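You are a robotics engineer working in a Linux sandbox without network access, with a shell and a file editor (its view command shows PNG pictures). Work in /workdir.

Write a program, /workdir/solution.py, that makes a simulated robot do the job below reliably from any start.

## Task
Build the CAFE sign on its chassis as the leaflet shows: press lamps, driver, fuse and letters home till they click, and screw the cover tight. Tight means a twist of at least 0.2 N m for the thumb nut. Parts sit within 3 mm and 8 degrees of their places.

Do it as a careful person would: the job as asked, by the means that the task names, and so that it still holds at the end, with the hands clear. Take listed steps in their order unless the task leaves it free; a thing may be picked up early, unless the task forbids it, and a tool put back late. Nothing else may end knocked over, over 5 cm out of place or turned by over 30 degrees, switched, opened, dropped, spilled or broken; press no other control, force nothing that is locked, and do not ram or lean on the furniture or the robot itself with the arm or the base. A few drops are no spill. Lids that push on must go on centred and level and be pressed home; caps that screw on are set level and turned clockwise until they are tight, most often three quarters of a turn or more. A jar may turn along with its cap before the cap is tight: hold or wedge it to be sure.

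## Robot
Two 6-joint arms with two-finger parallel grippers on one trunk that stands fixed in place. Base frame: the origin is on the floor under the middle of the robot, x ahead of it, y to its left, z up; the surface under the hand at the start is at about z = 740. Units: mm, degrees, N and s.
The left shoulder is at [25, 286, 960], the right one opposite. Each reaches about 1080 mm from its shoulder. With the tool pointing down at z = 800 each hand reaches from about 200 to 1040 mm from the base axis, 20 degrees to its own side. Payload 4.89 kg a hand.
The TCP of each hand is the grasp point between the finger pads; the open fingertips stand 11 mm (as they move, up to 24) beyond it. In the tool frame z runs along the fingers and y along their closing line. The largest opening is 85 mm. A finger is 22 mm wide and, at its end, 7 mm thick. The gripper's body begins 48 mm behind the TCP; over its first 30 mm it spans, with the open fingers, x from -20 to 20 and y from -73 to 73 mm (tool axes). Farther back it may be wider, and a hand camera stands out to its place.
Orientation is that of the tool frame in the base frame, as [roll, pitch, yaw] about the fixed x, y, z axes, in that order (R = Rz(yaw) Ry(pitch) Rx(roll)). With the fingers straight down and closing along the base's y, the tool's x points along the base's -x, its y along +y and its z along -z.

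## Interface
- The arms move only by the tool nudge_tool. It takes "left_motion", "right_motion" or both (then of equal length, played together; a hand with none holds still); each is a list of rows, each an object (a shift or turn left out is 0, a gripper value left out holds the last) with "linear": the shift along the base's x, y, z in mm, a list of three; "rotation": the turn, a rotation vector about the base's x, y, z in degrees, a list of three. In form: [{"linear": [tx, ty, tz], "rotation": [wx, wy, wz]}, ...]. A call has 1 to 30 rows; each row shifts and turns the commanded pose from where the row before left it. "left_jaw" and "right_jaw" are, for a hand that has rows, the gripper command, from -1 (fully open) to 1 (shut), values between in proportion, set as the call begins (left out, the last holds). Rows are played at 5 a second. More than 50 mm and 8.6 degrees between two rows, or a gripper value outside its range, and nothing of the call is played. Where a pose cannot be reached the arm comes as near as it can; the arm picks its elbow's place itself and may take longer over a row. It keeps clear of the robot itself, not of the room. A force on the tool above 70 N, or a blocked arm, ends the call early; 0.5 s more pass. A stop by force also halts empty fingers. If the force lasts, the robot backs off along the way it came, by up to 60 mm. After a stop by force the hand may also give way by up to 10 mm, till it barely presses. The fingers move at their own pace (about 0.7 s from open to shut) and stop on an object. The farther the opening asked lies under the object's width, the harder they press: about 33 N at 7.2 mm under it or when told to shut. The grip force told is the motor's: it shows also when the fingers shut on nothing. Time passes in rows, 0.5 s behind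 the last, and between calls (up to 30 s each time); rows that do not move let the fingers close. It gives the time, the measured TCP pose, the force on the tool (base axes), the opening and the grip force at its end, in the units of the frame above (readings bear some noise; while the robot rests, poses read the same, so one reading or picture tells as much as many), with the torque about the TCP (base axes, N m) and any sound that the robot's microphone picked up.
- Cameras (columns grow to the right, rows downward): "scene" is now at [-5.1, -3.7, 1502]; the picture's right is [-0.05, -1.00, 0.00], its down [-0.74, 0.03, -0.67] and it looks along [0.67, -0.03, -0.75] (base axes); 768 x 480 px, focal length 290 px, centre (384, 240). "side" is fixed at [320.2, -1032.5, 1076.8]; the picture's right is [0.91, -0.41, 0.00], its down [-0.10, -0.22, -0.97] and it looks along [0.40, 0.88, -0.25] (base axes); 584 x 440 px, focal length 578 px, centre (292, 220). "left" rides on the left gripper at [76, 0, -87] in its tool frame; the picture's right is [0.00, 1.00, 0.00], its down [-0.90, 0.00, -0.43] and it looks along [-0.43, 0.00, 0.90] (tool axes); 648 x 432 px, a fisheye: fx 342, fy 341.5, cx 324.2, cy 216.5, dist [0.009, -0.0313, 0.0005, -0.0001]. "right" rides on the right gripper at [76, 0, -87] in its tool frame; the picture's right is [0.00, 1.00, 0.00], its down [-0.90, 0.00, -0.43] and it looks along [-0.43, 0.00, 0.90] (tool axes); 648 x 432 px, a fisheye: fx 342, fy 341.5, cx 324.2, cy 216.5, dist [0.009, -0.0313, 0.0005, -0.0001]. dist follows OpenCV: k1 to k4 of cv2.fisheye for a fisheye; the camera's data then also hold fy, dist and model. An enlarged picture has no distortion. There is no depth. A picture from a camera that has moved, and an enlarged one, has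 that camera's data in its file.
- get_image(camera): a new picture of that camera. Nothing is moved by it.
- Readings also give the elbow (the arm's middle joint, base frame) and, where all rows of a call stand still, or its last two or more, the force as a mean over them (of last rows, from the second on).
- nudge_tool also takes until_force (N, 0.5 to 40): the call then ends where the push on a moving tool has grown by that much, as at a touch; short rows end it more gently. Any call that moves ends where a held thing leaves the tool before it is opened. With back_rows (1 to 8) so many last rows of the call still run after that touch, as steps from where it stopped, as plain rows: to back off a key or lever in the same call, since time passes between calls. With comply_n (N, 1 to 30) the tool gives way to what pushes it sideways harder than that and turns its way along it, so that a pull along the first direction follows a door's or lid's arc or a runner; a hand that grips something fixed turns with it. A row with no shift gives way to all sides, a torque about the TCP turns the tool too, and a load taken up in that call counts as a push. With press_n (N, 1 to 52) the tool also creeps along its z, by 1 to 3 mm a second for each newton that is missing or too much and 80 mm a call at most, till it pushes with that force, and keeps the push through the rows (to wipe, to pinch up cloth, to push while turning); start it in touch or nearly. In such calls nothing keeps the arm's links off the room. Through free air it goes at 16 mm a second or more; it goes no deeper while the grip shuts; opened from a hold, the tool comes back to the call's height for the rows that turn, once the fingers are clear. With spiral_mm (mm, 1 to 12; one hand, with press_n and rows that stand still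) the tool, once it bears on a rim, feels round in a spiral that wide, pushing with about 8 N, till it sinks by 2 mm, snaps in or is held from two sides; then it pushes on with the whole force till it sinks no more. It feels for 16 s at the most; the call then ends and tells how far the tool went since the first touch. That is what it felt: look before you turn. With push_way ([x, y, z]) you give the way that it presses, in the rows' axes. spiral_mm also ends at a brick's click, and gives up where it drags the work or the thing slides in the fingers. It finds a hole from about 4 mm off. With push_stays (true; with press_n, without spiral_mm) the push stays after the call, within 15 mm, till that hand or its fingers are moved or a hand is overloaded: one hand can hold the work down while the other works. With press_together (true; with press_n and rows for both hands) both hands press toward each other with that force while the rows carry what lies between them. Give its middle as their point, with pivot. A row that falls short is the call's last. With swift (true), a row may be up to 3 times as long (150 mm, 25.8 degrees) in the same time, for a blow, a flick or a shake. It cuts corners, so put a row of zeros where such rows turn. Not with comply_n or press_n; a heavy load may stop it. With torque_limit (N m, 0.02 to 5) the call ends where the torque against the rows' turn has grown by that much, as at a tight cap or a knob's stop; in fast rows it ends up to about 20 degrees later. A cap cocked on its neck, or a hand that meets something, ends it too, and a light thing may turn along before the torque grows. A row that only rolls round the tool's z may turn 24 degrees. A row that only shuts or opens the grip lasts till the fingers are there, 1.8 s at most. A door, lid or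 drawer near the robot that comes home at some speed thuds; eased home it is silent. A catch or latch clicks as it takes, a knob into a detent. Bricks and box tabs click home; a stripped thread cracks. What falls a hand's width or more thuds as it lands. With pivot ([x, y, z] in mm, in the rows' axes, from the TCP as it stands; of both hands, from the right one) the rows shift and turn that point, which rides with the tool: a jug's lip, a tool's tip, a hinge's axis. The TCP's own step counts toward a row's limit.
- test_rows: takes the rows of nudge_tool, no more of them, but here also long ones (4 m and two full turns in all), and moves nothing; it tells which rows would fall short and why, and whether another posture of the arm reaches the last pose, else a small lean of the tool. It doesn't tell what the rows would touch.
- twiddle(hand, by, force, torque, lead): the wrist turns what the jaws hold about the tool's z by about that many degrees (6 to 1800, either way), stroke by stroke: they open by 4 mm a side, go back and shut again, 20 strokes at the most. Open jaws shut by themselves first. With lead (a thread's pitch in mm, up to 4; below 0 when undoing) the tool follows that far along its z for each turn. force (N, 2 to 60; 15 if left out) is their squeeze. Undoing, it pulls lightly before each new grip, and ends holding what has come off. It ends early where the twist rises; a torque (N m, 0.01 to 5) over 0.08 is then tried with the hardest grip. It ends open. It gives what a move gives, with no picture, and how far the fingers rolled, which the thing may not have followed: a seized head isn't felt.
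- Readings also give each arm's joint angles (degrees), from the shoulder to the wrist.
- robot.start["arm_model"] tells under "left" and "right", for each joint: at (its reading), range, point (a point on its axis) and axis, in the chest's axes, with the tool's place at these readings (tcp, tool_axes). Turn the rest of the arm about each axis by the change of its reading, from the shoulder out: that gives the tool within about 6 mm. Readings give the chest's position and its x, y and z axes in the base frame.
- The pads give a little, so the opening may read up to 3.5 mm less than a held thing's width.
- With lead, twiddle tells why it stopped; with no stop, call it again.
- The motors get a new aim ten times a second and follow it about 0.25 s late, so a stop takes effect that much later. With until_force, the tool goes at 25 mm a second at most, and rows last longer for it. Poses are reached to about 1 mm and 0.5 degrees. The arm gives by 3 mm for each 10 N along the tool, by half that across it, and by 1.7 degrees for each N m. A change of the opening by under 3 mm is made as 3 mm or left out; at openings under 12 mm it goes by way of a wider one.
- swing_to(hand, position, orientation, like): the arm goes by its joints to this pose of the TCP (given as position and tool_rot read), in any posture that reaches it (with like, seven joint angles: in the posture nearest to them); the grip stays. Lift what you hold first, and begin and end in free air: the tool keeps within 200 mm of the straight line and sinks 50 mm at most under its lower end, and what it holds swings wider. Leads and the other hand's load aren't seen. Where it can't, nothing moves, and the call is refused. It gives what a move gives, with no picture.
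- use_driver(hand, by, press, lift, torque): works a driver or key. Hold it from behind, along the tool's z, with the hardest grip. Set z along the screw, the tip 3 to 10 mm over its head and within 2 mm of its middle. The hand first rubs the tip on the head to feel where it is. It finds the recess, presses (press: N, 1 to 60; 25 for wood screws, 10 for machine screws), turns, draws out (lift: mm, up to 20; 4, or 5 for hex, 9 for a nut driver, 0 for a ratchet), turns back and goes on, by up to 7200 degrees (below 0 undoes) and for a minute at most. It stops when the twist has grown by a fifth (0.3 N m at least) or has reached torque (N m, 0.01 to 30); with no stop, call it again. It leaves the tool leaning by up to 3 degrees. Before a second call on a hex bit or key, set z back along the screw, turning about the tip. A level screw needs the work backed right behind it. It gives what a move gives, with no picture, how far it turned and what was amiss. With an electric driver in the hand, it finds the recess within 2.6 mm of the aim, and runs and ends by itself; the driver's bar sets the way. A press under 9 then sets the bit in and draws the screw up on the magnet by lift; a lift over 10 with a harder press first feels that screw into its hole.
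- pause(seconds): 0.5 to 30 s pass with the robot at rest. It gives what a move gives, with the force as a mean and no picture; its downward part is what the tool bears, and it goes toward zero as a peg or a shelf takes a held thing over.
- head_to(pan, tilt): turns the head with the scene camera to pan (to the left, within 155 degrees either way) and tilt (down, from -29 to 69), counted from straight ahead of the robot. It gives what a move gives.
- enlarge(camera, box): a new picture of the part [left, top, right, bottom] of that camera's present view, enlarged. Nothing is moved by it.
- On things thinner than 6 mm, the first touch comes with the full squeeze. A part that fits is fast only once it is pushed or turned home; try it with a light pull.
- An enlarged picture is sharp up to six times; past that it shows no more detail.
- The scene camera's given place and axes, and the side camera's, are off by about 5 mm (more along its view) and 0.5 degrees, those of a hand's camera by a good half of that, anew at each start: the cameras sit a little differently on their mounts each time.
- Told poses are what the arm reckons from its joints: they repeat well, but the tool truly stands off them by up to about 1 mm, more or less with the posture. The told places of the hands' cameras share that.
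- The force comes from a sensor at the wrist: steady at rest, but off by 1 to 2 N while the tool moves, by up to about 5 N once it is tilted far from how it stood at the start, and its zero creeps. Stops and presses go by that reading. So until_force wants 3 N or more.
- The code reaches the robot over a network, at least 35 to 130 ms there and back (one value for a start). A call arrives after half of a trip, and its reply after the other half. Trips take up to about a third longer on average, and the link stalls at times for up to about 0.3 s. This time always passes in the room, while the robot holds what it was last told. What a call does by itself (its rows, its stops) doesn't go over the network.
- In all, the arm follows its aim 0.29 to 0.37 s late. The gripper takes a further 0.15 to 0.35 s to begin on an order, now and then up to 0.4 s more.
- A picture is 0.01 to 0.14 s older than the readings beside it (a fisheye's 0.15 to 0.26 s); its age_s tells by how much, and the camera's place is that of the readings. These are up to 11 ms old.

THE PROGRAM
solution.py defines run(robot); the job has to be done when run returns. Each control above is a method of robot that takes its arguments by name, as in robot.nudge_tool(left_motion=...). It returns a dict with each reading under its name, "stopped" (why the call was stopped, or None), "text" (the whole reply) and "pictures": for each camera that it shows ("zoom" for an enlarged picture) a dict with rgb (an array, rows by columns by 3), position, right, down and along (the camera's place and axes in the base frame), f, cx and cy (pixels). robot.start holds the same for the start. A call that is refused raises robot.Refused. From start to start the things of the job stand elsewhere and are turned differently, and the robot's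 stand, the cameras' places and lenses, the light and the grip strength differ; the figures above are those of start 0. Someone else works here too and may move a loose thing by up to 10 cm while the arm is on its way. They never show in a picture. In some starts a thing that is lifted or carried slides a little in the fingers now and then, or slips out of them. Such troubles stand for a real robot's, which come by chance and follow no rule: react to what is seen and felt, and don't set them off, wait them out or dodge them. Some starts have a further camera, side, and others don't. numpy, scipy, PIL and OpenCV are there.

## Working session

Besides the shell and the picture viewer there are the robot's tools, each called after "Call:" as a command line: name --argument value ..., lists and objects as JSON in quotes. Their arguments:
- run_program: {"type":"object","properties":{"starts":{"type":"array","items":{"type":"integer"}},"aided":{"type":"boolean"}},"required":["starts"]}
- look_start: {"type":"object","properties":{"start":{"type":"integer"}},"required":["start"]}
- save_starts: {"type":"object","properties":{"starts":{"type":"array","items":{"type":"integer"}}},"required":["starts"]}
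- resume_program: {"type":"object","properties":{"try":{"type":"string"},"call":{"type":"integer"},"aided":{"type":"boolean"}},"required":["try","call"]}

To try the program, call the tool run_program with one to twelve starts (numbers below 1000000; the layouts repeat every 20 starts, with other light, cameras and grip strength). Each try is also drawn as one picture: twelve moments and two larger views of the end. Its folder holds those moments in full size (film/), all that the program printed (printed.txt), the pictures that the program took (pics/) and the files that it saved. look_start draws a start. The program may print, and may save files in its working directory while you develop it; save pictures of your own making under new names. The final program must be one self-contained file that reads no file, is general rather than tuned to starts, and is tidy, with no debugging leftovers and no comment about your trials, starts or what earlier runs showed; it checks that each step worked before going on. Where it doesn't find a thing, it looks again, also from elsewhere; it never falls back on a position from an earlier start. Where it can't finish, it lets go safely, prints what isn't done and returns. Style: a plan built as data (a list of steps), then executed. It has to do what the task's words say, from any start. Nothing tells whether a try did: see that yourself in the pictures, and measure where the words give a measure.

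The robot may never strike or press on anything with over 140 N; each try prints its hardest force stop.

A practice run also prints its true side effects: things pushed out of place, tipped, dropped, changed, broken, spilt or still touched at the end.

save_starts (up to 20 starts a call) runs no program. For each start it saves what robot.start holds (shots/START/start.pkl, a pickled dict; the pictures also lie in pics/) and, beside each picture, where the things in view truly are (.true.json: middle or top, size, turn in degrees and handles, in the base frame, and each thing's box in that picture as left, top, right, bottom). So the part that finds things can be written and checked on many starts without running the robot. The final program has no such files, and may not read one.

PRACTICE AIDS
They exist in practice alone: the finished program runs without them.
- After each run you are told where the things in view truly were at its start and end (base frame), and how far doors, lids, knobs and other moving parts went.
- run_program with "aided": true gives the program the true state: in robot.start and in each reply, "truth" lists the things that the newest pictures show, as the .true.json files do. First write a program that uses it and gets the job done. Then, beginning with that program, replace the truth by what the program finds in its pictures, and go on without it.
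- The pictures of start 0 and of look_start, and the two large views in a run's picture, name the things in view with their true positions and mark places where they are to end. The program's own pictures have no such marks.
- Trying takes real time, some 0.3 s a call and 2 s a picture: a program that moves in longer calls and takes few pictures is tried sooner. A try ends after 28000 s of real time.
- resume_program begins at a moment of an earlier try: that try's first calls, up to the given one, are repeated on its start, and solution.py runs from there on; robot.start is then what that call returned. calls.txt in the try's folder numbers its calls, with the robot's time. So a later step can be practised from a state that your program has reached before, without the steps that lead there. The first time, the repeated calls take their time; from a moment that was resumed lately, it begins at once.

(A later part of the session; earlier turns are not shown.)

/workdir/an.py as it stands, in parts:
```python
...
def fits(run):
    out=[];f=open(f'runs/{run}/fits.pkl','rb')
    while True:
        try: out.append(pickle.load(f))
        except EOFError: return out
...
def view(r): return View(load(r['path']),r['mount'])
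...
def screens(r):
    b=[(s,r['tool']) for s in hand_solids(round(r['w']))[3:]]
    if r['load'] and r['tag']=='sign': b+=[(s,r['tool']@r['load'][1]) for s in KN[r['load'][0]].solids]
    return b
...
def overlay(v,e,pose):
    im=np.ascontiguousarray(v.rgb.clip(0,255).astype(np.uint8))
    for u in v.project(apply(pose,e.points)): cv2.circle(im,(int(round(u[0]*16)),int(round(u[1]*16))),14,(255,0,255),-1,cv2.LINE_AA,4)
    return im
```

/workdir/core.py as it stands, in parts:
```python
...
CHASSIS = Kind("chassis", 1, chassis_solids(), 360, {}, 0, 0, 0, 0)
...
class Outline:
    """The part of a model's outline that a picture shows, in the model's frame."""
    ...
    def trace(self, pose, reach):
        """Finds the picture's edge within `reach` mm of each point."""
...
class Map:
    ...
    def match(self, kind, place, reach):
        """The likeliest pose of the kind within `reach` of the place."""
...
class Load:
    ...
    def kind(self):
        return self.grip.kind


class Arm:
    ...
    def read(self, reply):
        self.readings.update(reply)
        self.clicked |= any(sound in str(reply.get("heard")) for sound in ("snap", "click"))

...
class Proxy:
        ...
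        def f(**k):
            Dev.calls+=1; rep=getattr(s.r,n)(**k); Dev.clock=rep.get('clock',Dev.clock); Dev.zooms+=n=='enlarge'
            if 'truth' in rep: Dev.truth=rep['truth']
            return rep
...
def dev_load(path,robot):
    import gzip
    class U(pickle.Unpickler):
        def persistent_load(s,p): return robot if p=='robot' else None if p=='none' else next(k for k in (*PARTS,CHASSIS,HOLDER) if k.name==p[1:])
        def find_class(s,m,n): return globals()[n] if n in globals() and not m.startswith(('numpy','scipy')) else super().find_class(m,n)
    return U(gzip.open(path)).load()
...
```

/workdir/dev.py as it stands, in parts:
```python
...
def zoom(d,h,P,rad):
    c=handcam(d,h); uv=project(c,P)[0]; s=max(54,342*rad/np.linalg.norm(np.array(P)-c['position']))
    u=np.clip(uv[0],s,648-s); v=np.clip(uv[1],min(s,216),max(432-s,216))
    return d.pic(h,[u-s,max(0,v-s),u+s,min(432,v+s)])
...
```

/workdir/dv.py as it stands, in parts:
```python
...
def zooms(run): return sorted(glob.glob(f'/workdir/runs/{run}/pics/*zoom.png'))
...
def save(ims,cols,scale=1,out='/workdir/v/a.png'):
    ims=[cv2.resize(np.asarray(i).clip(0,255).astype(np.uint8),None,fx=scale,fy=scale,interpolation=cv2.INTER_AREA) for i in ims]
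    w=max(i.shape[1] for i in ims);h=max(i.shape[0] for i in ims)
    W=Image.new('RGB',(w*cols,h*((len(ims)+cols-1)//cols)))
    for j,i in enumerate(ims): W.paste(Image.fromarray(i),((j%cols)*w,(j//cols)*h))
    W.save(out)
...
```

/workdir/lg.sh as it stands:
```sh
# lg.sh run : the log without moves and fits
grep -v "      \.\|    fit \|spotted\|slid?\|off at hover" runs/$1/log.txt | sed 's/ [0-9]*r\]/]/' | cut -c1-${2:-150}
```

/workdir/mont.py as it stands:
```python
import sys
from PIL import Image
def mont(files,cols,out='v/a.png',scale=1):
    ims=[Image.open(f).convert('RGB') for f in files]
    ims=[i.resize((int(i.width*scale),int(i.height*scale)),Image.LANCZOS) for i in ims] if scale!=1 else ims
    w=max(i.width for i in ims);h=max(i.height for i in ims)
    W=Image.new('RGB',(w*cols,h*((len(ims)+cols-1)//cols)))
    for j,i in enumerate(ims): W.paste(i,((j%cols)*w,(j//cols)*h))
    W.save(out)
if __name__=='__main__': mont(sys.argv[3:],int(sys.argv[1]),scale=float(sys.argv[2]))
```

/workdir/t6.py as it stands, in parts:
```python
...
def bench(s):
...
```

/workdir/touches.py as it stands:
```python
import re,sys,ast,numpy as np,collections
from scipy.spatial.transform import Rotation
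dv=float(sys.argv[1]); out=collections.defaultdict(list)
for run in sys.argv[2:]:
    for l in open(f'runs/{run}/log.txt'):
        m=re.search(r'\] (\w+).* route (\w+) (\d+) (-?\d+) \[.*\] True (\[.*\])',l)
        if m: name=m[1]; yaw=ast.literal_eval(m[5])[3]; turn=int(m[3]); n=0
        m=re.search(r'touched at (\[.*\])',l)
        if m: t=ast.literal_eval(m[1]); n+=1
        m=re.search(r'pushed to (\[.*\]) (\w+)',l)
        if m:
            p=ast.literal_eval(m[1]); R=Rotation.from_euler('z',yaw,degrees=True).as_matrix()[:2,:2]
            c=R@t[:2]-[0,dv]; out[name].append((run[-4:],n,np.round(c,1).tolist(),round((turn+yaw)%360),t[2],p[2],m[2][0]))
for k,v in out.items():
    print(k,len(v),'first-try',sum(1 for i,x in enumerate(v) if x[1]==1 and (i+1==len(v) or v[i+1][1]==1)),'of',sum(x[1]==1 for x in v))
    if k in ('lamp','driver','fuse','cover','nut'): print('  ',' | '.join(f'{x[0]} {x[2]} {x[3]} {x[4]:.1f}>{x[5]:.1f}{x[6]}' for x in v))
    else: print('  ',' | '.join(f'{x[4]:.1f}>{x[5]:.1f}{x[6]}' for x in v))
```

Call:
run_program --starts '[204,206,207,208,209,210,211,212]'

```text
start 204: the program ran to its end; ended at 912 s after 382 calls; force stops 0; side effects: none; picture: runs/014_start204/film.png
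truly, at the start (base frame, mm): sign chassis middle [777.0, 89.0, 772.0], turned -81.0 degrees; driver cover middle [605.0, 487.0, 754.0], turned 83.0 degrees; letter collar middle [691.0, 446.0, 754.0], turned 13.0 degrees; letter collar middle [631.0, 227.0, 754.0], turned 75.0 degrees; letter collar middle [895.0, 463.0, 754.0], turned -73.0 degrees; letter collar middle [808.0, 378.0, 754.0], turned 14.0 degrees; lamp module middle [677.0, 560.0, 748.0], turned 112.0 degrees; letter face middle [847.0, -211.0, 750.0], turned -23.0 degrees; lamp module middle [574.0, 85.0, 748.0], turned 96.0 degrees; letter face middle [728.0, -177.0, 750.0], turned -26.0 degrees; lamp module middle [538.0, 394.0, 748.0], turned -112.0 degrees; letter face middle [824.0, -336.0, 750.0], turned 174.0 degrees; lamp module middle [618.0, 28.0, 748.0], turned -86.0 degrees; letter face middle [607.0, -267.0, 750.0], turned -46.0 degrees; lamp driver middle [660.0, 298.0, 749.0], turned -24.0 degrees; fuse cartridge middle [637.0, -18.0, 751.0], turned 140.0 degrees
truly, at the end (base frame, mm): sign chassis middle [775.0, 90.0, 772.0], turned -81.0 degrees; driver cover middle [735.0, 83.0, 776.0], turned -81.0 degrees; letter collar middle [789.0, 201.0, 776.0], turned -81.0 degrees; letter collar middle [823.0, -11.0, 776.0], turned 9.0 degrees; letter collar middle [800.0, 131.0, 776.0], turned -171.0 degrees; letter collar middle [812.0, 59.0, 776.0], turned -81.0 degrees; lamp module middle [824.0, -12.0, 775.0], turned -80.0 degrees; letter face middle [788.0, 202.0, 794.0], turned -81.0 degrees; lamp module middle [800.0, 130.0, 775.0], turned 101.0 degrees; letter face middle [800.0, 130.0, 794.0], turned -81.0 degrees; lamp module middle [812.0, 59.0, 775.0], turned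 100.0 degrees; letter face middle [812.0, 59.0, 794.0], turned -81.0 degrees; lamp module middle [789.0, 202.0, 775.0], turned -81.0 degrees; letter face middle [823.0, -12.0, 794.0], turned -80.0 degrees; lamp driver middle [732.0, 99.0, 772.0], turned -80.0 degrees; fuse cartridge middle [740.0, 55.0, 773.0], turned -134.0 degrees
trouble: the fingers missed the lamp
left []
912.0 1222

start 206: the program ran to its end; ended at 419 s after 197 calls; force stops 0; side effects: none; picture: runs/014_start206/film.png
truly, at the start (base frame, mm): sign chassis middle [880.0, 15.0, 772.0], turned -82.0 degrees; driver cover middle [622.0, 363.0, 754.0], turned 87.0 degrees; letter collar middle [934.0, 514.0, 754.0], turned -78.0 degrees; letter collar middle [763.0, 431.0, 754.0], turned 71.0 degrees; letter collar middle [654.0, 95.0, 754.0], turned 89.0 degrees; letter collar middle [659.0, 190.0, 754.0], turned -108.0 degrees; lamp module middle [712.0, 300.0, 748.0], turned 30.0 degrees; letter face middle [892.0, -328.0, 750.0], turned -38.0 degrees; lamp module middle [748.0, -38.0, 748.0], turned 77.0 degrees; letter face middle [712.0, -161.0, 750.0], turned 85.0 degrees; lamp module middle [738.0, 118.0, 748.0], turned -169.0 degrees; letter face middle [741.0, -323.0, 750.0], turned 90.0 degrees; lamp module middle [687.0, -25.0, 748.0], turned -46.0 degrees; letter face middle [987.0, -241.0, 750.0], turned 85.0 degrees; lamp driver middle [702.0, -240.0, 749.0], turned 129.0 degrees; fuse cartridge middle [972.0, -376.0, 751.0], turned 41.0 degrees
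truly, at the end (base frame, mm): sign chassis middle [843.0, -7.0, 772.0], turned -83.0 degrees; driver cover middle [622.0, 363.0, 754.0], turned 87.0 degrees; letter collar middle [934.0, 514.0, 754.0], turned -78.0 degrees; letter collar middle [763.0, 431.0, 754.0], turned 71.0 degrees; letter collar middle [654.0, 95.0, 754.0], turned 89.0 degrees; letter collar middle [659.0, 190.0, 754.0], turned -108.0 degrees; lamp module middle [869.0, 32.0, 775.0], turned -83.0 degrees; letter face middle [892.0, -328.0, 750.0], turned -38.0 degrees; lamp module middle [748.0, -38.0, 748.0], turned 77.0 degrees; letter face middle [712.0, -161.0, 750.0], turned 85.0 degrees; lamp module middle [739.0, 117.0, 748.0], turned -168.0 degrees; letter face middle [741.0, -323.0, 750.0], turned 90.0 degrees; lamp module middle [861.0, 104.0, 775.0], turned -83.0 degrees; letter face middle [987.0, -241.0, 750.0], turned 85.0 degrees; lamp driver middle [702.0, -240.0, 749.0], turned 129.0 degrees; fuse cartridge middle [972.0, -376.0, 751.0], turned 41.0 degrees
trouble: the fingers missed the lamp
trouble: the fingers missed the lamp
trouble: the fingers missed the lamp
trouble: the fingers missed the lamp
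trouble: the fingers missed the lamp
left ['lamp 3', 'lamp 4', 'driver', 'fuse', 'collar 1', 'collar 2', 'collar 3', 'collar 4', 'letter C', 'letter A', 'letter F', 'letter E', 'cover', 'nut 1', 'nut 2']
418.9 423

start 207: the program ran to its end; ended at 988 s after 452 calls; force stops 0; side effects: none; picture: runs/014_start207/film.png
truly, at the start (base frame, mm): sign chassis middle [782.0, 71.0, 772.0], turned -52.0 degrees; driver cover middle [583.0, 296.0, 754.0], turned -81.0 degrees; letter collar middle [669.0, 407.0, 754.0], turned 8.0 degrees; letter collar middle [731.0, 322.0, 754.0], turned -87.0 degrees; letter collar middle [792.0, 414.0, 754.0], turned -95.0 degrees; letter collar middle [909.0, 340.0, 754.0], turned -95.0 degrees; lamp module middle [598.0, 156.0, 748.0], turned -138.0 degrees; letter face middle [638.0, -172.0, 750.0], turned -173.0 degrees; lamp module middle [560.0, -222.0, 748.0], turned -26.0 degrees; letter face middle [784.0, -242.0, 750.0], turned 141.0 degrees; lamp module middle [569.0, 60.0, 748.0], turned -14.0 degrees; letter face middle [556.0, -29.0, 750.0], turned 56.0 degrees; lamp module middle [702.0, -253.0, 748.0], turned -47.0 degrees; letter face middle [759.0, -400.0, 750.0], turned -8.0 degrees; lamp driver middle [741.0, -154.0, 749.0], turned 86.0 degrees; fuse cartridge middle [849.0, -323.0, 751.0], turned 179.0 degrees
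truly, at the end (base frame, mm): sign chassis middle [775.0, 84.0, 772.0], turned -54.0 degrees; driver cover middle [743.0, 60.0, 776.0], turned -54.0 degrees; letter collar middle [779.0, 131.0, 776.0], turned -54.0 degrees; letter collar middle [737.0, 190.0, 776.0], turned -144.0 degrees; letter collar middle [864.0, 15.0, 776.0], turned -144.0 degrees; letter collar middle [822.0, 73.0, 776.0], turned -144.0 degrees; lamp module middle [822.0, 74.0, 775.0], turned 126.0 degrees; letter face middle [737.0, 190.0, 794.0], turned -54.0 degrees; lamp module middle [779.0, 132.0, 775.0], turned -53.0 degrees; letter face middle [779.0, 132.0, 794.0], turned -54.0 degrees; lamp module middle [737.0, 190.0, 775.0], turned -53.0 degrees; letter face middle [822.0, 73.0, 794.0], turned -54.0 degrees; lamp module middle [864.0, 16.0, 775.0], turned -54.0 degrees; letter face middle [864.0, 15.0, 794.0], turned -54.0 degrees; lamp driver middle [733.0, 73.0, 772.0], turned -54.0 degrees; fuse cartridge middle [759.0, 37.0, 773.0], turned -159.0 degrees
trouble: the fuse does not go into its seat
trouble: the fingers missed the letter E
left []
987.9 1336

start 208: the program ran to its end; ended at 901 s after 369 calls; force stops 0; side effects: none; picture: runs/014_start208/film.png
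truly, at the start (base frame, mm): sign chassis middle [748.0, -66.0, 772.0], turned -91.0 degrees; driver cover middle [593.0, 225.0, 754.0], turned -128.0 degrees; letter collar middle [856.0, 211.0, 754.0], turned 46.0 degrees; letter collar middle [862.0, 11.0, 754.0], turned -89.0 degrees; letter collar middle [751.0, 256.0, 754.0], turned 49.0 degrees; letter collar middle [746.0, 171.0, 754.0], turned -2.0 degrees; lamp module middle [883.0, -140.0, 748.0], turned 27.0 degrees; letter face middle [592.0, -437.0, 750.0], turned 81.0 degrees; lamp module middle [663.0, -304.0, 748.0], turned 127.0 degrees; letter face middle [610.0, -187.0, 750.0], turned 40.0 degrees; lamp module middle [583.0, 4.0, 748.0], turned -3.0 degrees; letter face middle [813.0, -538.0, 750.0], turned 40.0 degrees; lamp module middle [566.0, -71.0, 748.0], turned -96.0 degrees; letter face middle [679.0, -426.0, 750.0], turned -97.0 degrees; lamp driver middle [785.0, -314.0, 749.0], turned -169.0 degrees; fuse cartridge middle [540.0, -534.0, 751.0], turned 109.0 degrees
truly, at the end (base frame, mm): sign chassis middle [747.0, -65.0, 772.0], turned -91.0 degrees; driver cover middle [706.0, -63.0, 776.0], turned -91.0 degrees; letter collar middle [780.0, 42.0, 776.0], turned -1.0 degrees; letter collar middle [776.0, -173.0, 776.0], turned -1.0 degrees; letter collar middle [779.0, -29.0, 776.0], turned -1.0 degrees; letter collar middle [777.0, -101.0, 776.0], turned -91.0 degrees; lamp module middle [780.0, 43.0, 775.0], turned 89.0 degrees; letter face middle [780.0, 43.0, 794.0], turned -91.0 degrees; lamp module middle [778.0, -101.0, 775.0], turned -91.0 degrees; letter face middle [778.0, -29.0, 794.0], turned -91.0 degrees; lamp module middle [779.0, -29.0, 775.0], turned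 -91.0 degrees; letter face middle [777.0, -101.0, 794.0], turned -91.0 degrees; lamp module middle [776.0, -173.0, 775.0], turned -91.0 degrees; letter face middle [776.0, -173.0, 794.0], turned -91.0 degrees; lamp driver middle [706.0, -48.0, 772.0], turned -91.0 degrees; fuse cartridge middle [705.0, -93.0, 773.0], turned -133.0 degrees
trouble: the collar is gone from its place
left []
900.9 1227

start 209: the program ran to its end; ended at 549 s after 397 calls; force stops 0; side effects: none; picture: runs/014_start209/film.png
truly, at the start (base frame, mm): sign chassis middle [881.0, 128.0, 772.0], turned 77.0 degrees; driver cover middle [743.0, 484.0, 754.0], turned -18.0 degrees; letter collar middle [894.0, 368.0, 754.0], turned 161.0 degrees; letter collar middle [687.0, 172.0, 754.0], turned 66.0 degrees; letter collar middle [1012.0, 442.0, 754.0], turned -104.0 degrees; letter collar middle [596.0, 296.0, 754.0], turned 160.0 degrees; lamp module middle [589.0, 195.0, 748.0], turned 101.0 degrees; letter face middle [872.0, -156.0, 750.0], turned -7.0 degrees; lamp module middle [766.0, 363.0, 748.0], turned 111.0 degrees; letter face middle [718.0, -14.0, 750.0], turned 11.0 degrees; lamp module middle [681.0, 56.0, 748.0], turned -96.0 degrees; letter face middle [613.0, -78.0, 750.0], turned 113.0 degrees; lamp module middle [735.0, 247.0, 748.0], turned -167.0 degrees; letter face middle [713.0, -140.0, 750.0], turned 154.0 degrees; lamp driver middle [735.0, 79.0, 749.0], turned 123.0 degrees; fuse cartridge middle [777.0, -177.0, 751.0], turned -38.0 degrees
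truly, at the end (base frame, mm): sign chassis middle [863.0, 135.0, 772.0], turned 80.0 degrees; driver cover middle [743.0, 484.0, 754.0], turned -18.0 degrees; letter collar middle [894.0, 368.0, 754.0], turned 161.0 degrees; letter collar middle [708.0, 130.0, 754.0], turned 45.0 degrees; letter collar middle [1012.0, 442.0, 754.0], turned -104.0 degrees; letter collar middle [596.0, 296.0, 754.0], turned 160.0 degrees; lamp module middle [839.0, 175.0, 775.0], turned -100.0 degrees; letter face middle [872.0, -156.0, 750.0], turned -7.0 degrees; lamp module middle [852.0, 246.0, 775.0], turned -100.0 degrees; letter face middle [718.0, -14.0, 750.0], turned 11.0 degrees; lamp module middle [813.0, 34.0, 775.0], turned -100.0 degrees; letter face middle [613.0, -78.0, 750.0], turned 113.0 degrees; lamp module middle [826.0, 104.0, 775.0], turned 80.0 degrees; letter face middle [713.0, -140.0, 750.0], turned 154.0 degrees; lamp driver middle [900.0, 112.0, 772.0], turned 80.0 degrees; fuse cartridge middle [908.0, 156.0, 773.0], turned 102.0 degrees
trouble: the collar does not go into its seat
trouble: the collar does not go into its seat
trouble: the collar does not go into its seat
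trouble: the collar does not go into its seat
trouble: the collar does not go into its seat
left ['collar 1', 'collar 2', 'collar 3', 'collar 4', 'letter C', 'letter A', 'letter F', 'letter E', 'cover', 'nut 1', 'nut 2']
549.1 682

start 210: the program ran to its end; ended at 304 s after 203 calls; force stops 0; side effects: none; picture: runs/014_start210/film.png
truly, at the start (base frame, mm): sign chassis middle [745.0, 100.0, 772.0], turned -90.0 degrees; driver cover middle [698.0, 566.0, 754.0], turned 154.0 degrees; letter collar middle [871.0, 412.0, 754.0], turned -74.0 degrees; letter collar middle [767.0, 354.0, 754.0], turned -16.0 degrees; letter collar middle [592.0, 357.0, 754.0], turned -34.0 degrees; letter collar middle [891.0, 263.0, 754.0], turned -53.0 degrees; lamp module middle [819.0, 531.0, 748.0], turned -60.0 degrees; letter face middle [588.0, 27.0, 750.0], turned 81.0 degrees; lamp module middle [693.0, 299.0, 748.0], turned -85.0 degrees; letter face middle [935.0, -207.0, 750.0], turned 4.0 degrees; lamp module middle [795.0, 465.0, 748.0], turned -75.0 degrees; letter face middle [743.0, -244.0, 750.0], turned -165.0 degrees; lamp module middle [591.0, -76.0, 748.0], turned -82.0 degrees; letter face middle [919.0, 83.0, 750.0], turned 80.0 degrees; lamp driver middle [602.0, -263.0, 749.0], turned -14.0 degrees; fuse cartridge middle [620.0, -37.0, 751.0], turned -179.0 degrees
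truly, at the end (base frame, mm): sign chassis middle [745.0, 100.0, 772.0], turned -90.0 degrees; driver cover middle [698.0, 566.0, 754.0], turned 154.0 degrees; letter collar middle [871.0, 412.0, 754.0], turned -74.0 degrees; letter collar middle [767.0, 354.0, 754.0], turned -16.0 degrees; letter collar middle [592.0, 357.0, 754.0], turned -34.0 degrees; letter collar middle [891.0, 263.0, 754.0], turned -53.0 degrees; lamp module middle [776.0, 136.0, 775.0], turned -90.0 degrees; letter face middle [588.0, 27.0, 750.0], turned 81.0 degrees; lamp module middle [776.0, 64.0, 775.0], turned -90.0 degrees; letter face middle [935.0, -207.0, 750.0], turned 4.0 degrees; lamp module middle [776.0, -8.0, 775.0], turned -90.0 degrees; letter face middle [743.0, -244.0, 750.0], turned -165.0 degrees; lamp module middle [776.0, 208.0, 775.0], turned -90.0 degrees; letter face middle [919.0, 83.0, 750.0], turned 80.0 degrees; lamp driver middle [612.0, -213.0, 749.0], turned -23.0 degrees; fuse cartridge middle [620.0, -37.0, 751.0], turned -179.0 degrees
trouble: the part slipped out of the fingers
trouble: no driver is in sight
trouble: no driver is in sight
trouble: no driver is in sight
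trouble: no driver is in sight
left ['driver', 'fuse', 'collar 1', 'collar 2', 'collar 3', 'collar 4', 'letter C', 'letter A', 'letter F', 'letter E', 'cover', 'nut 1', 'nut 2']
303.6 393

start 211: the program ran to its end; ended at 980 s after 413 calls; force stops 0; side effects: none; picture: runs/014_start211/film.png
truly, at the start (base frame, mm): sign chassis middle [747.0, 23.0, 772.0], turned -91.0 degrees; driver cover middle [564.0, 104.0, 754.0], turned -123.0 degrees; letter collar middle [652.0, 444.0, 754.0], turned 123.0 degrees; letter collar middle [871.0, 216.0, 754.0], turned 103.0 degrees; letter collar middle [750.0, 263.0, 754.0], turned 39.0 degrees; letter collar middle [855.0, 312.0, 754.0], turned 151.0 degrees; lamp module middle [551.0, -129.0, 748.0], turned 118.0 degrees; letter face middle [842.0, -318.0, 750.0], turned 113.0 degrees; lamp module middle [670.0, 232.0, 748.0], turned -19.0 degrees; letter face middle [645.0, -190.0, 750.0], turned -69.0 degrees; lamp module middle [743.0, -219.0, 748.0], turned -134.0 degrees; letter face middle [689.0, -341.0, 750.0], turned 98.0 degrees; lamp module middle [524.0, -13.0, 748.0], turned -162.0 degrees; letter face middle [875.0, -71.0, 750.0], turned -85.0 degrees; lamp driver middle [615.0, -88.0, 749.0], turned 94.0 degrees; fuse cartridge middle [620.0, -303.0, 751.0], turned -45.0 degrees
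truly, at the end (base frame, mm): sign chassis middle [747.0, 24.0, 772.0], turned -91.0 degrees; driver cover middle [706.0, 24.0, 776.0], turned -91.0 degrees; letter collar middle [779.0, 132.0, 776.0], turned -1.0 degrees; letter collar middle [778.0, -12.0, 776.0], turned -1.0 degrees; letter collar middle [777.0, -84.0, 776.0], turned -91.0 degrees; letter collar middle [779.0, 60.0, 776.0], turned 89.0 degrees; lamp module middle [778.0, -12.0, 775.0], turned 90.0 degrees; letter face middle [780.0, 132.0, 794.0], turned -91.0 degrees; lamp module middle [780.0, 132.0, 775.0], turned -91.0 degrees; letter face middle [779.0, 60.0, 794.0], turned -91.0 degrees; lamp module middle [776.0, -84.0, 775.0], turned -91.0 degrees; letter face middle [777.0, -12.0, 794.0], turned -91.0 degrees; lamp module middle [779.0, 60.0, 775.0], turned -91.0 degrees; letter face middle [776.0, -84.0, 794.0], turned -91.0 degrees; lamp driver middle [706.0, 41.0, 772.0], turned -91.0 degrees; fuse cartridge middle [706.0, -4.0, 773.0], turned 125.0 degrees
trouble: the fingers missed the driver
trouble: the part slipped out of the fingers
left []
980.4 1268

start 212: the program ran to its end; ended at 946 s after 442 calls; force stops 0; side effects: none; picture: runs/014_start212/film.png
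truly, at the start (base frame, mm): sign chassis middle [763.0, -28.0, 772.0], turned -89.0 degrees; driver cover middle [578.0, 143.0, 754.0], turned -100.0 degrees; letter collar middle [725.0, 359.0, 754.0], turned -55.0 degrees; letter collar middle [621.0, -16.0, 754.0], turned -32.0 degrees; letter collar middle [768.0, 196.0, 754.0], turned 163.0 degrees; letter collar middle [899.0, 57.0, 754.0], turned 87.0 degrees; lamp module middle [949.0, 174.0, 748.0], turned -150.0 degrees; letter face middle [560.0, -481.0, 750.0], turned 13.0 degrees; lamp module middle [597.0, 321.0, 748.0], turned -144.0 degrees; letter face middle [710.0, -441.0, 750.0], turned -144.0 degrees; lamp module middle [604.0, -110.0, 748.0], turned 154.0 degrees; letter face middle [660.0, -346.0, 750.0], turned 96.0 degrees; lamp module middle [540.0, -119.0, 748.0], turned 131.0 degrees; letter face middle [751.0, -284.0, 750.0], turned -74.0 degrees; lamp driver middle [634.0, -202.0, 749.0], turned 160.0 degrees; fuse cartridge middle [869.0, -331.0, 751.0], turned 28.0 degrees
truly, at the end (base frame, mm): sign chassis middle [762.0, -27.0, 772.0], turned -89.0 degrees; driver cover middle [722.0, -28.0, 776.0], turned -89.0 degrees; letter collar middle [794.0, -63.0, 776.0], turned -179.0 degrees; letter collar middle [792.0, 81.0, 776.0], turned -89.0 degrees; letter collar middle [793.0, 9.0, 776.0], turned 91.0 degrees; letter collar middle [795.0, -135.0, 776.0], turned -179.0 degrees; lamp module middle [795.0, -135.0, 775.0], turned -90.0 degrees; letter face middle [791.0, 81.0, 794.0], turned -89.0 degrees; lamp module middle [794.0, -63.0, 775.0], turned 91.0 degrees; letter face middle [792.0, 9.0, 794.0], turned -89.0 degrees; lamp module middle [793.0, 9.0, 775.0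], turned 91.0 degrees; letter face middle [794.0, -63.0, 794.0], turned -90.0 degrees; lamp module middle [792.0, 81.0, 775.0], turned 91.0 degrees; letter face middle [795.0, -135.0, 794.0], turned -89.0 degrees; lamp driver middle [721.0, -12.0, 772.0], turned -89.0 degrees; fuse cartridge middle [721.0, -57.0, 773.0], turned -31.0 degrees
trouble: the fuse does not go into its seat
left []
945.8 1267
```

```bash
cd /workdir; grep -n -B12 -m1 "TROUBLE" runs/014_start206/log.txt | cut -c1-250; grep "survey" runs/014_start206/log.txt | tail -1 | cut -c1-900; echo; sh lg.sh 014_start209 120 | sed -n '/collar 1/,$p' | head -30; echo; grep -B3 -A2 "held thing left" runs/014_start21[01]/log.txt -h | cut -c1-230
```

```text
98-[83 150s 166r]       . l 13 [-356.4, 261.4, 311.8] {} -> [380.2, 379.6, 1150.6] [-180.0, 0.5, -180.0] F [0.1, -0.4, 0.9] T [0.08, 0.02, 0.0] w 41.6  
99-[84 155s 168r]       . r 16 [358.0, 497.3, -313.1] {'t_jaw': 0.11} -> [740.0, 116.8, 837.9] [179.9, 0.1, -169.4] F [-0.7, -0.3, -0.1] T [0.06, -0.1, 0.0] w 37.6  
100-[85 155s 171r]   spotted lamp [736.48, 117.65, 740.0, 101.26, 0.0, 0.0] 0.59 expected [738.72, 117.32, 740.0, 10.87, 0.0, 0.0]
101-[85 155s 171r]   spotted lamp [747.61, -38.41, 740.0, 77.33, 0.0, 0.0] 0.54 expected [738.72, 117.32, 740.0, 10.87, 0.0, 0.0]
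102-[85 155s 172r] lamp 3 route left 270 0 [736.48, 117.65, 740.0, 101.26, 0.0, 0.0] False [674.0, 0.0, 740.0, 45.0, 0.0, 0.0] 7.1
103-[86 160s 174r]       . r 16 [-360.0, -496.8, 312.1] {} -> [380.2, -379.7, 1149.2] [179.8, 0.0, -179.8] F [-0.6, 0.6, 0.1] T [-0.08, -0.05, 0.0] w 37.6  
104-[87 164s 176r]       . l 13 [356.3, -262.2, -313.1] {'t_jaw': 0.01} -> [736.7, 117.2, 837.6] [179.8, 0.0, -168.7] F [0.5, -0.2, 0.8] T [0.03, 0.06, 0.01] w 41.6  
105-[88 164s 178r]   spotted lamp [737.73, 116.72, 740.0, 101.05, 0.0, 0.0] 0.55 expected [736.48, 117.65, 740.0, 101.26, 0.0, 0.0]
106-[89 165s 179r]       . l 1 [1.0, -0.5, -38.2] {} -> [738.3, 117.2, 799.7] [-179.6, 0.0, -168.7] F [-0.2, -0.1, 0.9] T [0.03, -0.03, 0.02] w 41.6  
107-[90 167s 180r]       . l 7 [-0.6, -0.5, -32.8] {'force': 5.0} -> [737.2, 116.4, 766.4] [179.9, 0.1, -169.2] F [-1.2, -0.2, 1.2] T [0.04, -0.18, 0.02] w 41.6  
108-[91 170s 182r]       . l 1 [0.0, 0.0, 0.0] {'t_jaw': 1.0} -> [737.1, 116.4, 766.3] [179.9, 0.1, -169.2] F [-1.1, -0.4, 1.1] T [0.06, -0.16, 0.03] w 23.9  
109-[92 171s 183r]       . l 1 [0.0, 0.0, 0.0] {'t_jaw': 0.01} -> [737.1, 116.4, 766.3] [179.9, 0.1, -169.2] F [-0.9, -0.3, 1.1] T [0.05, -0.13, 0.03] w 42.0  
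110:[92 171s 183r] TROUBLE the fingers missed the lamp
[180 372s 383r] survey [841.93, -8.28, 740.0, -83.18, 0.0, 0.0] 0.83 wall 738.0 [[1041.37, 113.0, 740.0, 2.05, 22.0, 0.0]] [('cover', 615, 364, 86, 0.84), ('letter C', 891, -331, -38, 0.81), ('letter A', 708, -165, 86, 0.78), ('letter F', 737, -327, 90, 0.76), ('letter E', 988, -242, 86, 0.71), ('collar', 760, 437, 71, 0.82), ('collar', 937, 527, 11, 0.79), ('collar', 649, 92, -1, 0.79), ('collar', 654, 188, 72, 0.78), ('driver', 699, -245, 130, 0.76), ('lamp', 744, -42, 78, 0.73), ('lamp', 734, 115, 11, 0.59), ('nut', 637, -100, 10, 0.7), ('nut', 819, -234, 11, 0.67), ('fuse', 971, -377, 0, 0.81)]

[187 302s] collar 1 route right 0 0 [684.24, 169.26, 740.0, 67.58, 0.0, 0.0] True [-108.0, 30.9, 22.0, 0.0, 0.0, 0.0] 0.
[201 325s]   touched at [0.39, -0.08, 21.74, -0.22, -0.17, -0.22]
[206 329s]   touched at [0.07, -0.13, 21.54, 0.28, 0.3, 0.13]
[211 332s]   touched at [0.43, -0.47, 21.73, -0.24, -0.16, 0.15]
[217 337s]   touched at [-0.31, -0.38, 22.06, -0.24, -0.19, 0.15]
[218 338s] TROUBLE the collar does not go into its seat
[230 352s] survey [862.45, 134.41, 740.0, 80.39, 0.0, 0.0] 0.73 wall 770.0 [[1022.0, 172.0, 740.0, 0.0, 22.0, 0.0]] [('c
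[230 352s] collar 1 route right 0 0 [705.5, 142.73, 740.0, 45.95, 0.0, 0.0] True [-108.0, 30.9, 22.0, 0.0, 0.0, 0.0] 0.3
[244 376s]   touched at [-0.94, 0.18, 21.22, 0.01, 0.21, -0.07]
[249 380s]   touched at [-0.41, 0.67, 21.79, -0.0, -0.16, 0.37]
[254 383s]   touched at [-0.37, 0.07, 21.87, 0.0, 0.39, -0.16]
[259 387s]   touched at [0.06, -0.08, 21.79, -0.01, -0.09, -0.06]
[260 388s] TROUBLE the collar does not go into its seat
[272 402s] survey [862.39, 134.39, 740.0, 80.41, 0.0, 0.0] 0.73 wall 770.0 [[1022.0, 172.0, 740.0, 0.0, 22.0, 0.0]] [('c
[272 402s] collar 1 route right 0 0 [705.07, 142.21, 740.0, 45.73, 0.0, 0.0] True [-108.0, 30.9, 22.0, 0.0, 0.0, 0.0] 0.
[286 424s]   touched at [-0.24, 0.44, 21.55, -0.09, -0.16, -0.03]
[291 428s]   touched at [0.08, -0.19, 22.09, -0.08, 0.09, -0.05]
[296 431s]   touched at [-0.52, 0.44, 21.97, -0.02, 0.16, 0.01]
[301 435s]   touched at [0.44, 0.67, 21.68, -0.05, 0.17, -0.01]
[302 436s] TROUBLE the collar does not go into its seat
[314 450s] survey [862.46, 134.38, 740.0, 80.36, 0.0, 0.0] 0.74 wall 770.0 [[1022.0, 172.0, 740.0, 0.0, 22.0, 0.0]] [('c
[314 450s] collar 1 route right 0 0 [705.74, 142.22, 740.0, 45.94, 0.0, 0.0] True [-108.0, 30.9, 22.0, 0.0, 0.0, 0.0] 0.
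[330 475s]   touched at [-0.28, -0.31, 21.87, -0.28, -0.07, 0.04]
[335 478s]   touched at [0.33, 0.14, 21.96, 0.29, 0.02, -0.06]
[340 482s]   touched at [0.42, 0.16, 21.97, -0.19, 0.09, -0.05]
[346 487s]   touched at [-0.26, -0.18, 21.62, 0.34, -0.37, 0.07]
[347 488s] TROUBLE the collar does not go into its seat
[359 502s] survey [862.44, 134.4, 740.0, 80.3, 0.0, 0.0] 0.73 wall 770.0 [[1022.0, 172.0, 740.0, 0.0, 22.0, 0.0]] [('cov
[359 502s] collar 1 route right 0 0 [705.53, 142.5, 740.0, 45.82, 0.0, 0.0] True [-108.0, 30.9, 22.0, 0.0, 0.0, 0.0] 0.3
[373 523s]   touched at [-0.35, 0.28, 21.4, 0.21, -0.14, 0.15]

[111 159s 198r]       . l 1 [0.5, 2.8, -38.7] {} -> [603.3, -262.4, 799.6] [-179.9, -0.3, 166.4] F [0.1, 0.2, 1.0] T [-0.01, 0.02, 0.02] w 39.6  
[112 161s 199r]       . l 7 [-0.0, -0.1, -32.1] {'force': 5.0} -> [603.7, -262.5, 767.2] [180.0, 0.1, 166.4] F [0.0, -0.1, 0.9] T [0.02, 0.01, 0.02] w 39.6  
[113 162s 200r]       . l 1 [0.0, 0.0, 0.0] {'t_jaw': 1.0} -> [603.8, -262.5, 767.3] [180.0, 0.1, 166.4] F [0.1, -0.2, 1.2] T [0.04, 0.01, 0.02] w 25.9  
[114 164s 202r]       . l 3 [0.0, 0.0, 76.0] {} -> [603.8, -262.7, 843.5] [180.0, 0.2, 166.4] F [-0.1, -0.2, 0.1] T [0.03, -0.01, -0.01] w 0.0 stopped in row 3 (left hand): the held thing left the tool; the comman 
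[114 164s 202r] TROUBLE the part slipped out of the fingers
[115 168s 204r]       . l 17 [-223.8, 642.7, 306.5] {} -> [379.5, 379.3, 1148.8] [-179.7, 0.0, 179.9] F [-0.5, -0.2, -0.1] T [0.03, -0.06, 0.0] w 0.0  
--
[154 250s 292r]       . r 6 [0.3, 0.5, -25.7] {'force': 5.0} -> [622.5, -302.9, 775.4] [-179.7, 0.0, 179.7] F [0.6, -0.5, 0.5] T [0.07, 0.08, 0.01] w 27.6  
[155 251s 292r]       . r 1 [0.0, 0.0, 0.0] {'t_jaw': 1.0} -> [622.4, -302.9, 775.3] [-179.7, 0.0, 179.7] F [0.3, -0.3, 0.5] T [0.04, 0.03, 0.0] w 13.6  
[156 252s 293r]       . r 3 [0.0, 0.0, 76.0] {} -> [622.4, -302.9, 851.2] [-179.7, 0.0, 179.7] F [0.3, -0.1, 0.1] T [0.02, 0.05, -0.01] w 13.6  
[157 254s 295r]       . r 12 [83.2, 297.1, 0.1] {} -> [659.0, -171.1, 851.5] [179.8, -0.2, -140.7] F [0.2, -0.4, 0.4] T [0.06, 0.01, -0.01] w 0.0 stopped in row 6 (right hand): the held thing left the tool; the comma 
[157 254s 295r] TROUBLE the part slipped out of the fingers
[158 257s 297r]       . r 11 [-279.0, -208.9, 298.5] {} -> [378.8, -379.9, 1149.1] [179.8, 0.3, -179.9] F [0.1, -0.4, 0.1] T [0.06, 0.03, 0.0] w 0.0  
```

```bash
cd /workdir; python3 touches.py 0 014_start2{04,06,07,08,09,10,11,12} | cut -c1-2500; ls runs/014_start210/pics | tail -12
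```

```text
lamp 33 first-try 27 of 30
   t204 [-0.6, 0.2] 0 7.9>-0.3T | t204 [0.2, -0.1] 0 5.9>-0.8T | t204 [-0.1, 0.7] 0 6.6>-0.1T | t204 [-0.2, 0.1] 0 6.7>0.6T | t206 [-0.7, -0.1] 0 7.7>-0.1T | t206 [-0.4, -0.4] 0 6.4>0.4T | t207 [-1.1, 0.3] 0 8.0>-0.1T | t207 [-0.3, -0.3] 0 6.9>-0.1T | t207 [0.2, 0.0] 0 7.5>-0.3T | t207 [0.5, 0.5] 0 6.3>-0.1T | t208 [0.5, -0.4] 180 6.4>0.1T | t208 [0.4, -0.3] 0 6.0>-0.2T | t208 [-0.0, 0.1] 180 7.4>0.1T | t208 [0.2, 0.5] 180 8.5>0.5T | t209 [0.0, 0.2] 0 5.8>5.8F | t209 [0.0, 0.1] 0 6.0>6.0F | t209 [0.5, -0.2] 180 6.8>0.1T | t209 [-0.2, -0.1] 0 6.6>-0.2T | t209 [0.5, -0.5] 0 6.8>0.2T | t210 [-0.8, 0.0] 0 7.3>-0.7T | t210 [0.0, 0.4] 0 5.8>-0.5T | t210 [0.0, -0.0] 0 7.2>-0.6T | t210 [-0.5, 0.5] 0 7.0>0.3T | t211 [-1.0, 0.6] 0 7.9>7.2F | t211 [-0.7, 0.2] 0 7.4>-0.5T | t211 [0.6, 0.3] 180 6.5>-0.0T | t211 [-0.2, 0.4] 0 6.0>-0.7T | t211 [-0.4, 0.1] 180 8.3>7.2F | t211 [-0.0, -0.3] 180 7.9>7.6F | t212 [-0.7, 0.5] 0 7.1>-0.2T | t212 [-0.2, -0.1] 0 6.8>0.4T | t212 [0.1, 0.3] 0 6.9>0.2T | t212 [0.2, 0.1] 180 8.2>0.3T
driver 6 first-try 6 of 6
   t204 [0.5, -0.4] 0 1.9>1.4F | t207 [0.2, -0.1] 0 1.8>0.6T | t208 [-0.3, 0.3] 180 1.4>0.4T | t209 [-0.4, 0.1] 180 1.8>1.8F | t211 [0.1, 0.2] 180 1.4>0.1T | t212 [0.1, 0.3] 180 1.4>1.3F
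fuse 7 first-try 5 of 6
   t204 [0.3, -0.4] 180 8.1>0.3T | t207 [-0.2, 0.2] 0 10.7>10.7F | t207 [-0.9, 0.2] 0 10.5>1.4T | t208 [0.5, 0.2] 180 9.1>0.0T | t209 [-0.1, -0.1] 0 9.4>-0.1T | t211 [0.0, -0.3] 180 7.4>-0.3T | t212 [-0.2, 0.3] 0 7.7>-0.0T
collar 20 first-try 20 of 20
   0.9>0.7F | 3.5>0.2F | 0.9>0.7F | 0.4>0.4F | 0.7>0.5F | -0.4>-0.4F | 0.6>0.4F | 3.6>0.4F | 4.2>0.7F | 0.5>0.3F | 0.5>0.4F | 0.6>0.4F | 0.4>0.4F | 0.3>0.2F | 0.4>0.3F | 0.3>0.3F | 0.2>0.2F | 0.2>0.2F | 0.3>0.3F | 0.7>0.4F
letter 20 first-try 20 of 20
   1.6>0.0T | 1.0>-0.2T | 1.5>0.2T | 1.4>0.2T | 1.2>-0.1T | 1.0>-0.8T | 0.9>0.8F | 1.3>-0.2T | 1.0>-0.1T | 1.4>-0.0T | 1.0>-0.1T | 1.5>0.1T | 1.5>1.4F | 1.4>0.0T | 2.0>0.5T | 1.4>0.1T | 1.2>-0.2T | 1.3>-0.1T | 0.9>0.8F | 1.4>0.1T
cover 5 first-try 5 of 5
   t204 [0.4, -0.1] 0 0.3>0.1F | t207 [0.2, 0.5] 0 -0.1>-0.3F | t208 [-0.2, -0.0] 180 -0.4>-0.4F | t211 [0.6, 0.7] 180 -0.5>-0.5F | t212 [0.0, 0.5] 180 -0.2>-0.2F
nut 11 first-try 9 of 10
   t204 [0.1, -0.7] 60 4.4>4.4F | t204 [0.3, -0.5] 60 7.9>7.9F | t207 [-0.4, -0.1] 90 13.3>4.5F | t207 [0.4, -0.5] 90 5.1>5.1F | t208 [0.3, -0.1] 120 4.7>4.7F | t208 [0.1, 0.4] 120 13.2>5.3F | t211 [-0.2, -0.1] 60 4.5>4.5F | t211 [-0.5, -0.2] 120 5.0>5.0F | t212 [0.2, 0.9] 120 13.7>13.7F | t212 [-0.4, -0.5] 120 4.5>4.5F | t212 [-0.5, 0.2] 120 13.3>5.1F
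221_zoom.json
221_zoom.png
224_zoom.json
224_zoom.png
227_zoom.json
227_zoom.png
229_zoom.json
229_zoom.png
231_zoom.json
231_zoom.png
233_zoom.json
233_zoom.png
```

```bash
cd /workdir; cat > pic.py <<'E'
# pic.py run call... : path of the picture taken at (or last before) that call
import sys,re,glob
def path(run,call):
    L=open(f'/workdir/runs/{run}/calls.txt').read().splitlines()
    n=sum('enlarge' in l for l in L if re.match(r'\s*\d+',l) and int(re.match(r'\s*(\d+)',l)[1])<=call)
    return sorted(glob.glob(f'/workdir/runs/{run}/pics/*zoom.png'))[n-1]
if __name__=='__main__': print(*[path(sys.argv[1],int(c)) for c in sys.argv[2:]])
E
head -5 runs/014_start206/calls.txt; grep "fit \|spotted" runs/014_start209/log.txt | sed -n '/^\[19[0-9]/,/^\[21/p' | cut -c1-170; grep -n "spotted\|survey" runs/014_start210/log.txt | tail -3 | cut -c1-100; python3 mont.py 2 0.9 $(python3 pic.py 014_start206 85 88) $(python3 pic.py 014_start209 197 198)
```

```text
1 1.3 s head_to
2 3.3 s nudge_tool
3 5.4 s nudge_tool
4 5.5 s get_image
5 5.7 s enlarge
[190 310s 345r]   spotted collar [686.06, 167.96, 740.0, 67.84, 0.0, 0.0] 0.7 expected [684.24, 169.26, 740.0, 67.58, 0.0, 0.0]
[196 320s 353r]     fit sign # 43 [0.72, 0.17, 1.36, 0.06, 0.23, 0.1] q 0.74 [862.33, 136.06, 741.36, 79.9, 0.23, 0.1]
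[196 320s 353r]     fit collar # 43 [3.1, 0.22, 2.11, -0.95, -0.65, 0.01] q 0.98 
[198 322s 357r]     fit sign # 44 [0.78, -0.3, 1.61, 0.01, 0.04, 0.07] q 0.77 [862.76, 136.77, 741.61, 79.91, 0.04, 0.07]
[199 322s 360r]     fit collar # 45 [-0.35, 0.23, -0.53, -0.16, 0.23, -0.05] q 0.97 
[203 326s 366r]     fit sign # 46 [-0.1, -0.01, 1.46, -0.07, 0.09, 0.08] q 0.79 [862.75, 136.67, 741.46, 79.84, 0.09, 0.08]
[204 326s 368r]     fit collar # 47 [0.03, -0.15, -0.02, 0.03, 0.01, -0.03] q 0.98 
[208 330s 374r]     fit sign # 48 [-0.27, 0.3, 1.07, -0.04, 0.11, 0.04] q 0.79 [862.4, 136.46, 741.07, 79.8, 0.11, 0.04]
[209 330s 376r]     fit collar # 49 [0.01, 0.3, -0.31, -0.06, 0.06, -0.02] q 0.98 
[213 333s 382r]     fit sign # 50 [0.12, -0.12, 1.1, 0.09, 0.04, 0.07] q 0.78 [862.54, 136.56, 741.1, 79.89, 0.04, 0.07]
155:[141 202s 261r] survey [744.9, 101.46, 740.0, -89.28, 0.0, 0.0] 0.79 wall 782.0 [[981.14, 79.0, 
167:[163 235s 306r] survey [745.0, 101.46, 740.0, -89.27, 0.0, 0.0] 0.79 wall 782.0 [[981.24, 79.0, 
179:[185 268s 354r] survey [744.91, 101.45, 740.0, -89.27, 0.0, 0.0] 0.79 wall 782.0 [[981.09, 79.0,
```

View /workdir/v/a.png

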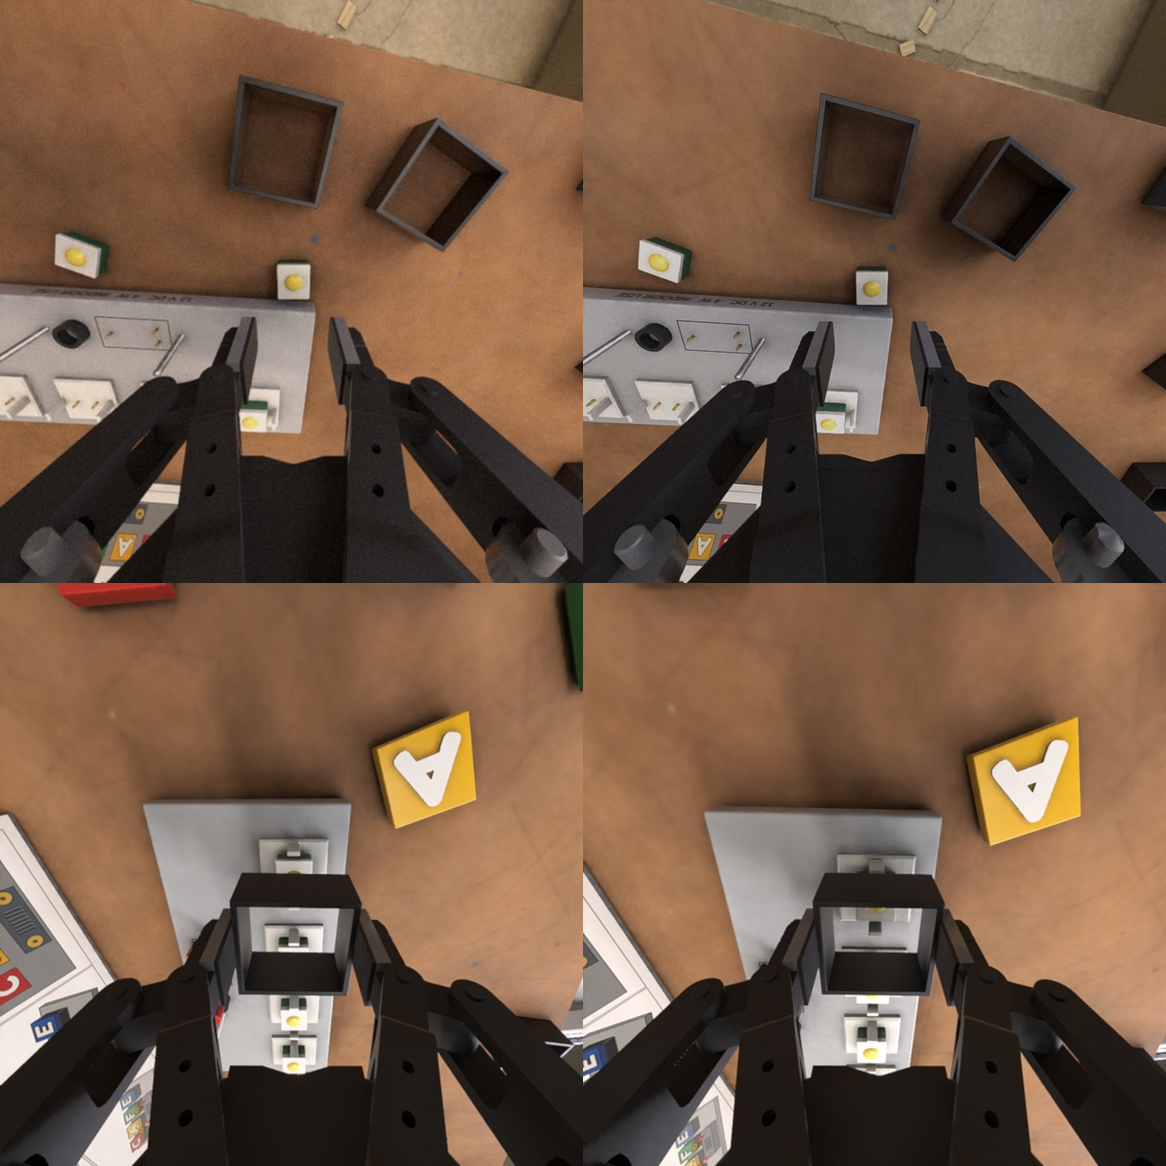

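```bash
cd /workdir; grep "calibrated" runs/014_start209/log.txt; sh lg.sh 014_start209 120 | sed -n '/lamp 1/,/DONE lamp 1/p'; grep "al_mm" runs/014_start209/log.txt | cut -c150-400;  cat > t18.py <<'E'
from an import *
run=sys.argv[1]; Z=zooms(run); ims=[]
for n in map(int,sys.argv[2:]):
    r=[r for r in fits(run) if r['n']==n and r['tag']=='sign'][0]; r['path']=Z[n]
    st=sorted((int(f[6:-3]),f) for f in os.listdir('runs/'+run) if f.startswith('state') and int(f[6:-3])<r['call'])
    S=dev_load(f'runs/{run}/'+st[-1][1],None).bench.sign.kind.solids if st else CHASSIS.solids
    v=view(r); e=Outline(v,S,r['pose'],screens(r),1.0).trace(r['pose'],.8); ims.append(overlay(v,e,r['pose'])[200:560,120:480])
save(ims,2,2.2)
E
python3 t18.py 014_start209 43 44
```

```text
[16 24s 32r] calibrated right [881.54, 127.65, 740.0, 77.12, 0.0, 0.0] [-0.58, -1.3, 1.23, -0.11, -0.24, 0.0] 0.89 0.7
[26 43s 51r] calibrated left [880.66, 128.56, 740.0, 77.11, 0.0, 0.0] [-2.34, 0.52, -4.33, 0.14, 0.17, -0.12] 0.97 0.87
[35 58s] lamp 1 route right 0 0 [679.34, 52.85, 740.0, 85.35, 0.0, 0.0] True [-108.0, 30.9, 27.0, 0.0, 0.0, 0.0] 2.8
[49 81s]   touched at [0.02, 0.2, 5.79, -0.0, -0.0, 0.31]
[51 85s]   pushed to [0.05, 0.0, 5.79, -0.0, -0.0, 0.31] False
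[56 90s]   touched at [-0.0, 0.09, 6.03, 0.01, -0.24, -0.2]
[58 94s]   pushed to [0.02, -0.0, 6.03, 0.01, -0.24, -0.2] False
[59 100s]   felt [-3.45, 0.37, -1.18, 0.02, 0.06, -0.5] True
[61 102s] DONE lamp 1
0.01] w 24.0 stopped in row 2 (right hand): it sank and bears again, or is held fro {'the right tool went since the first touch': [-1.1, -3.0, -7.2], 'heard': 'snap'}
```

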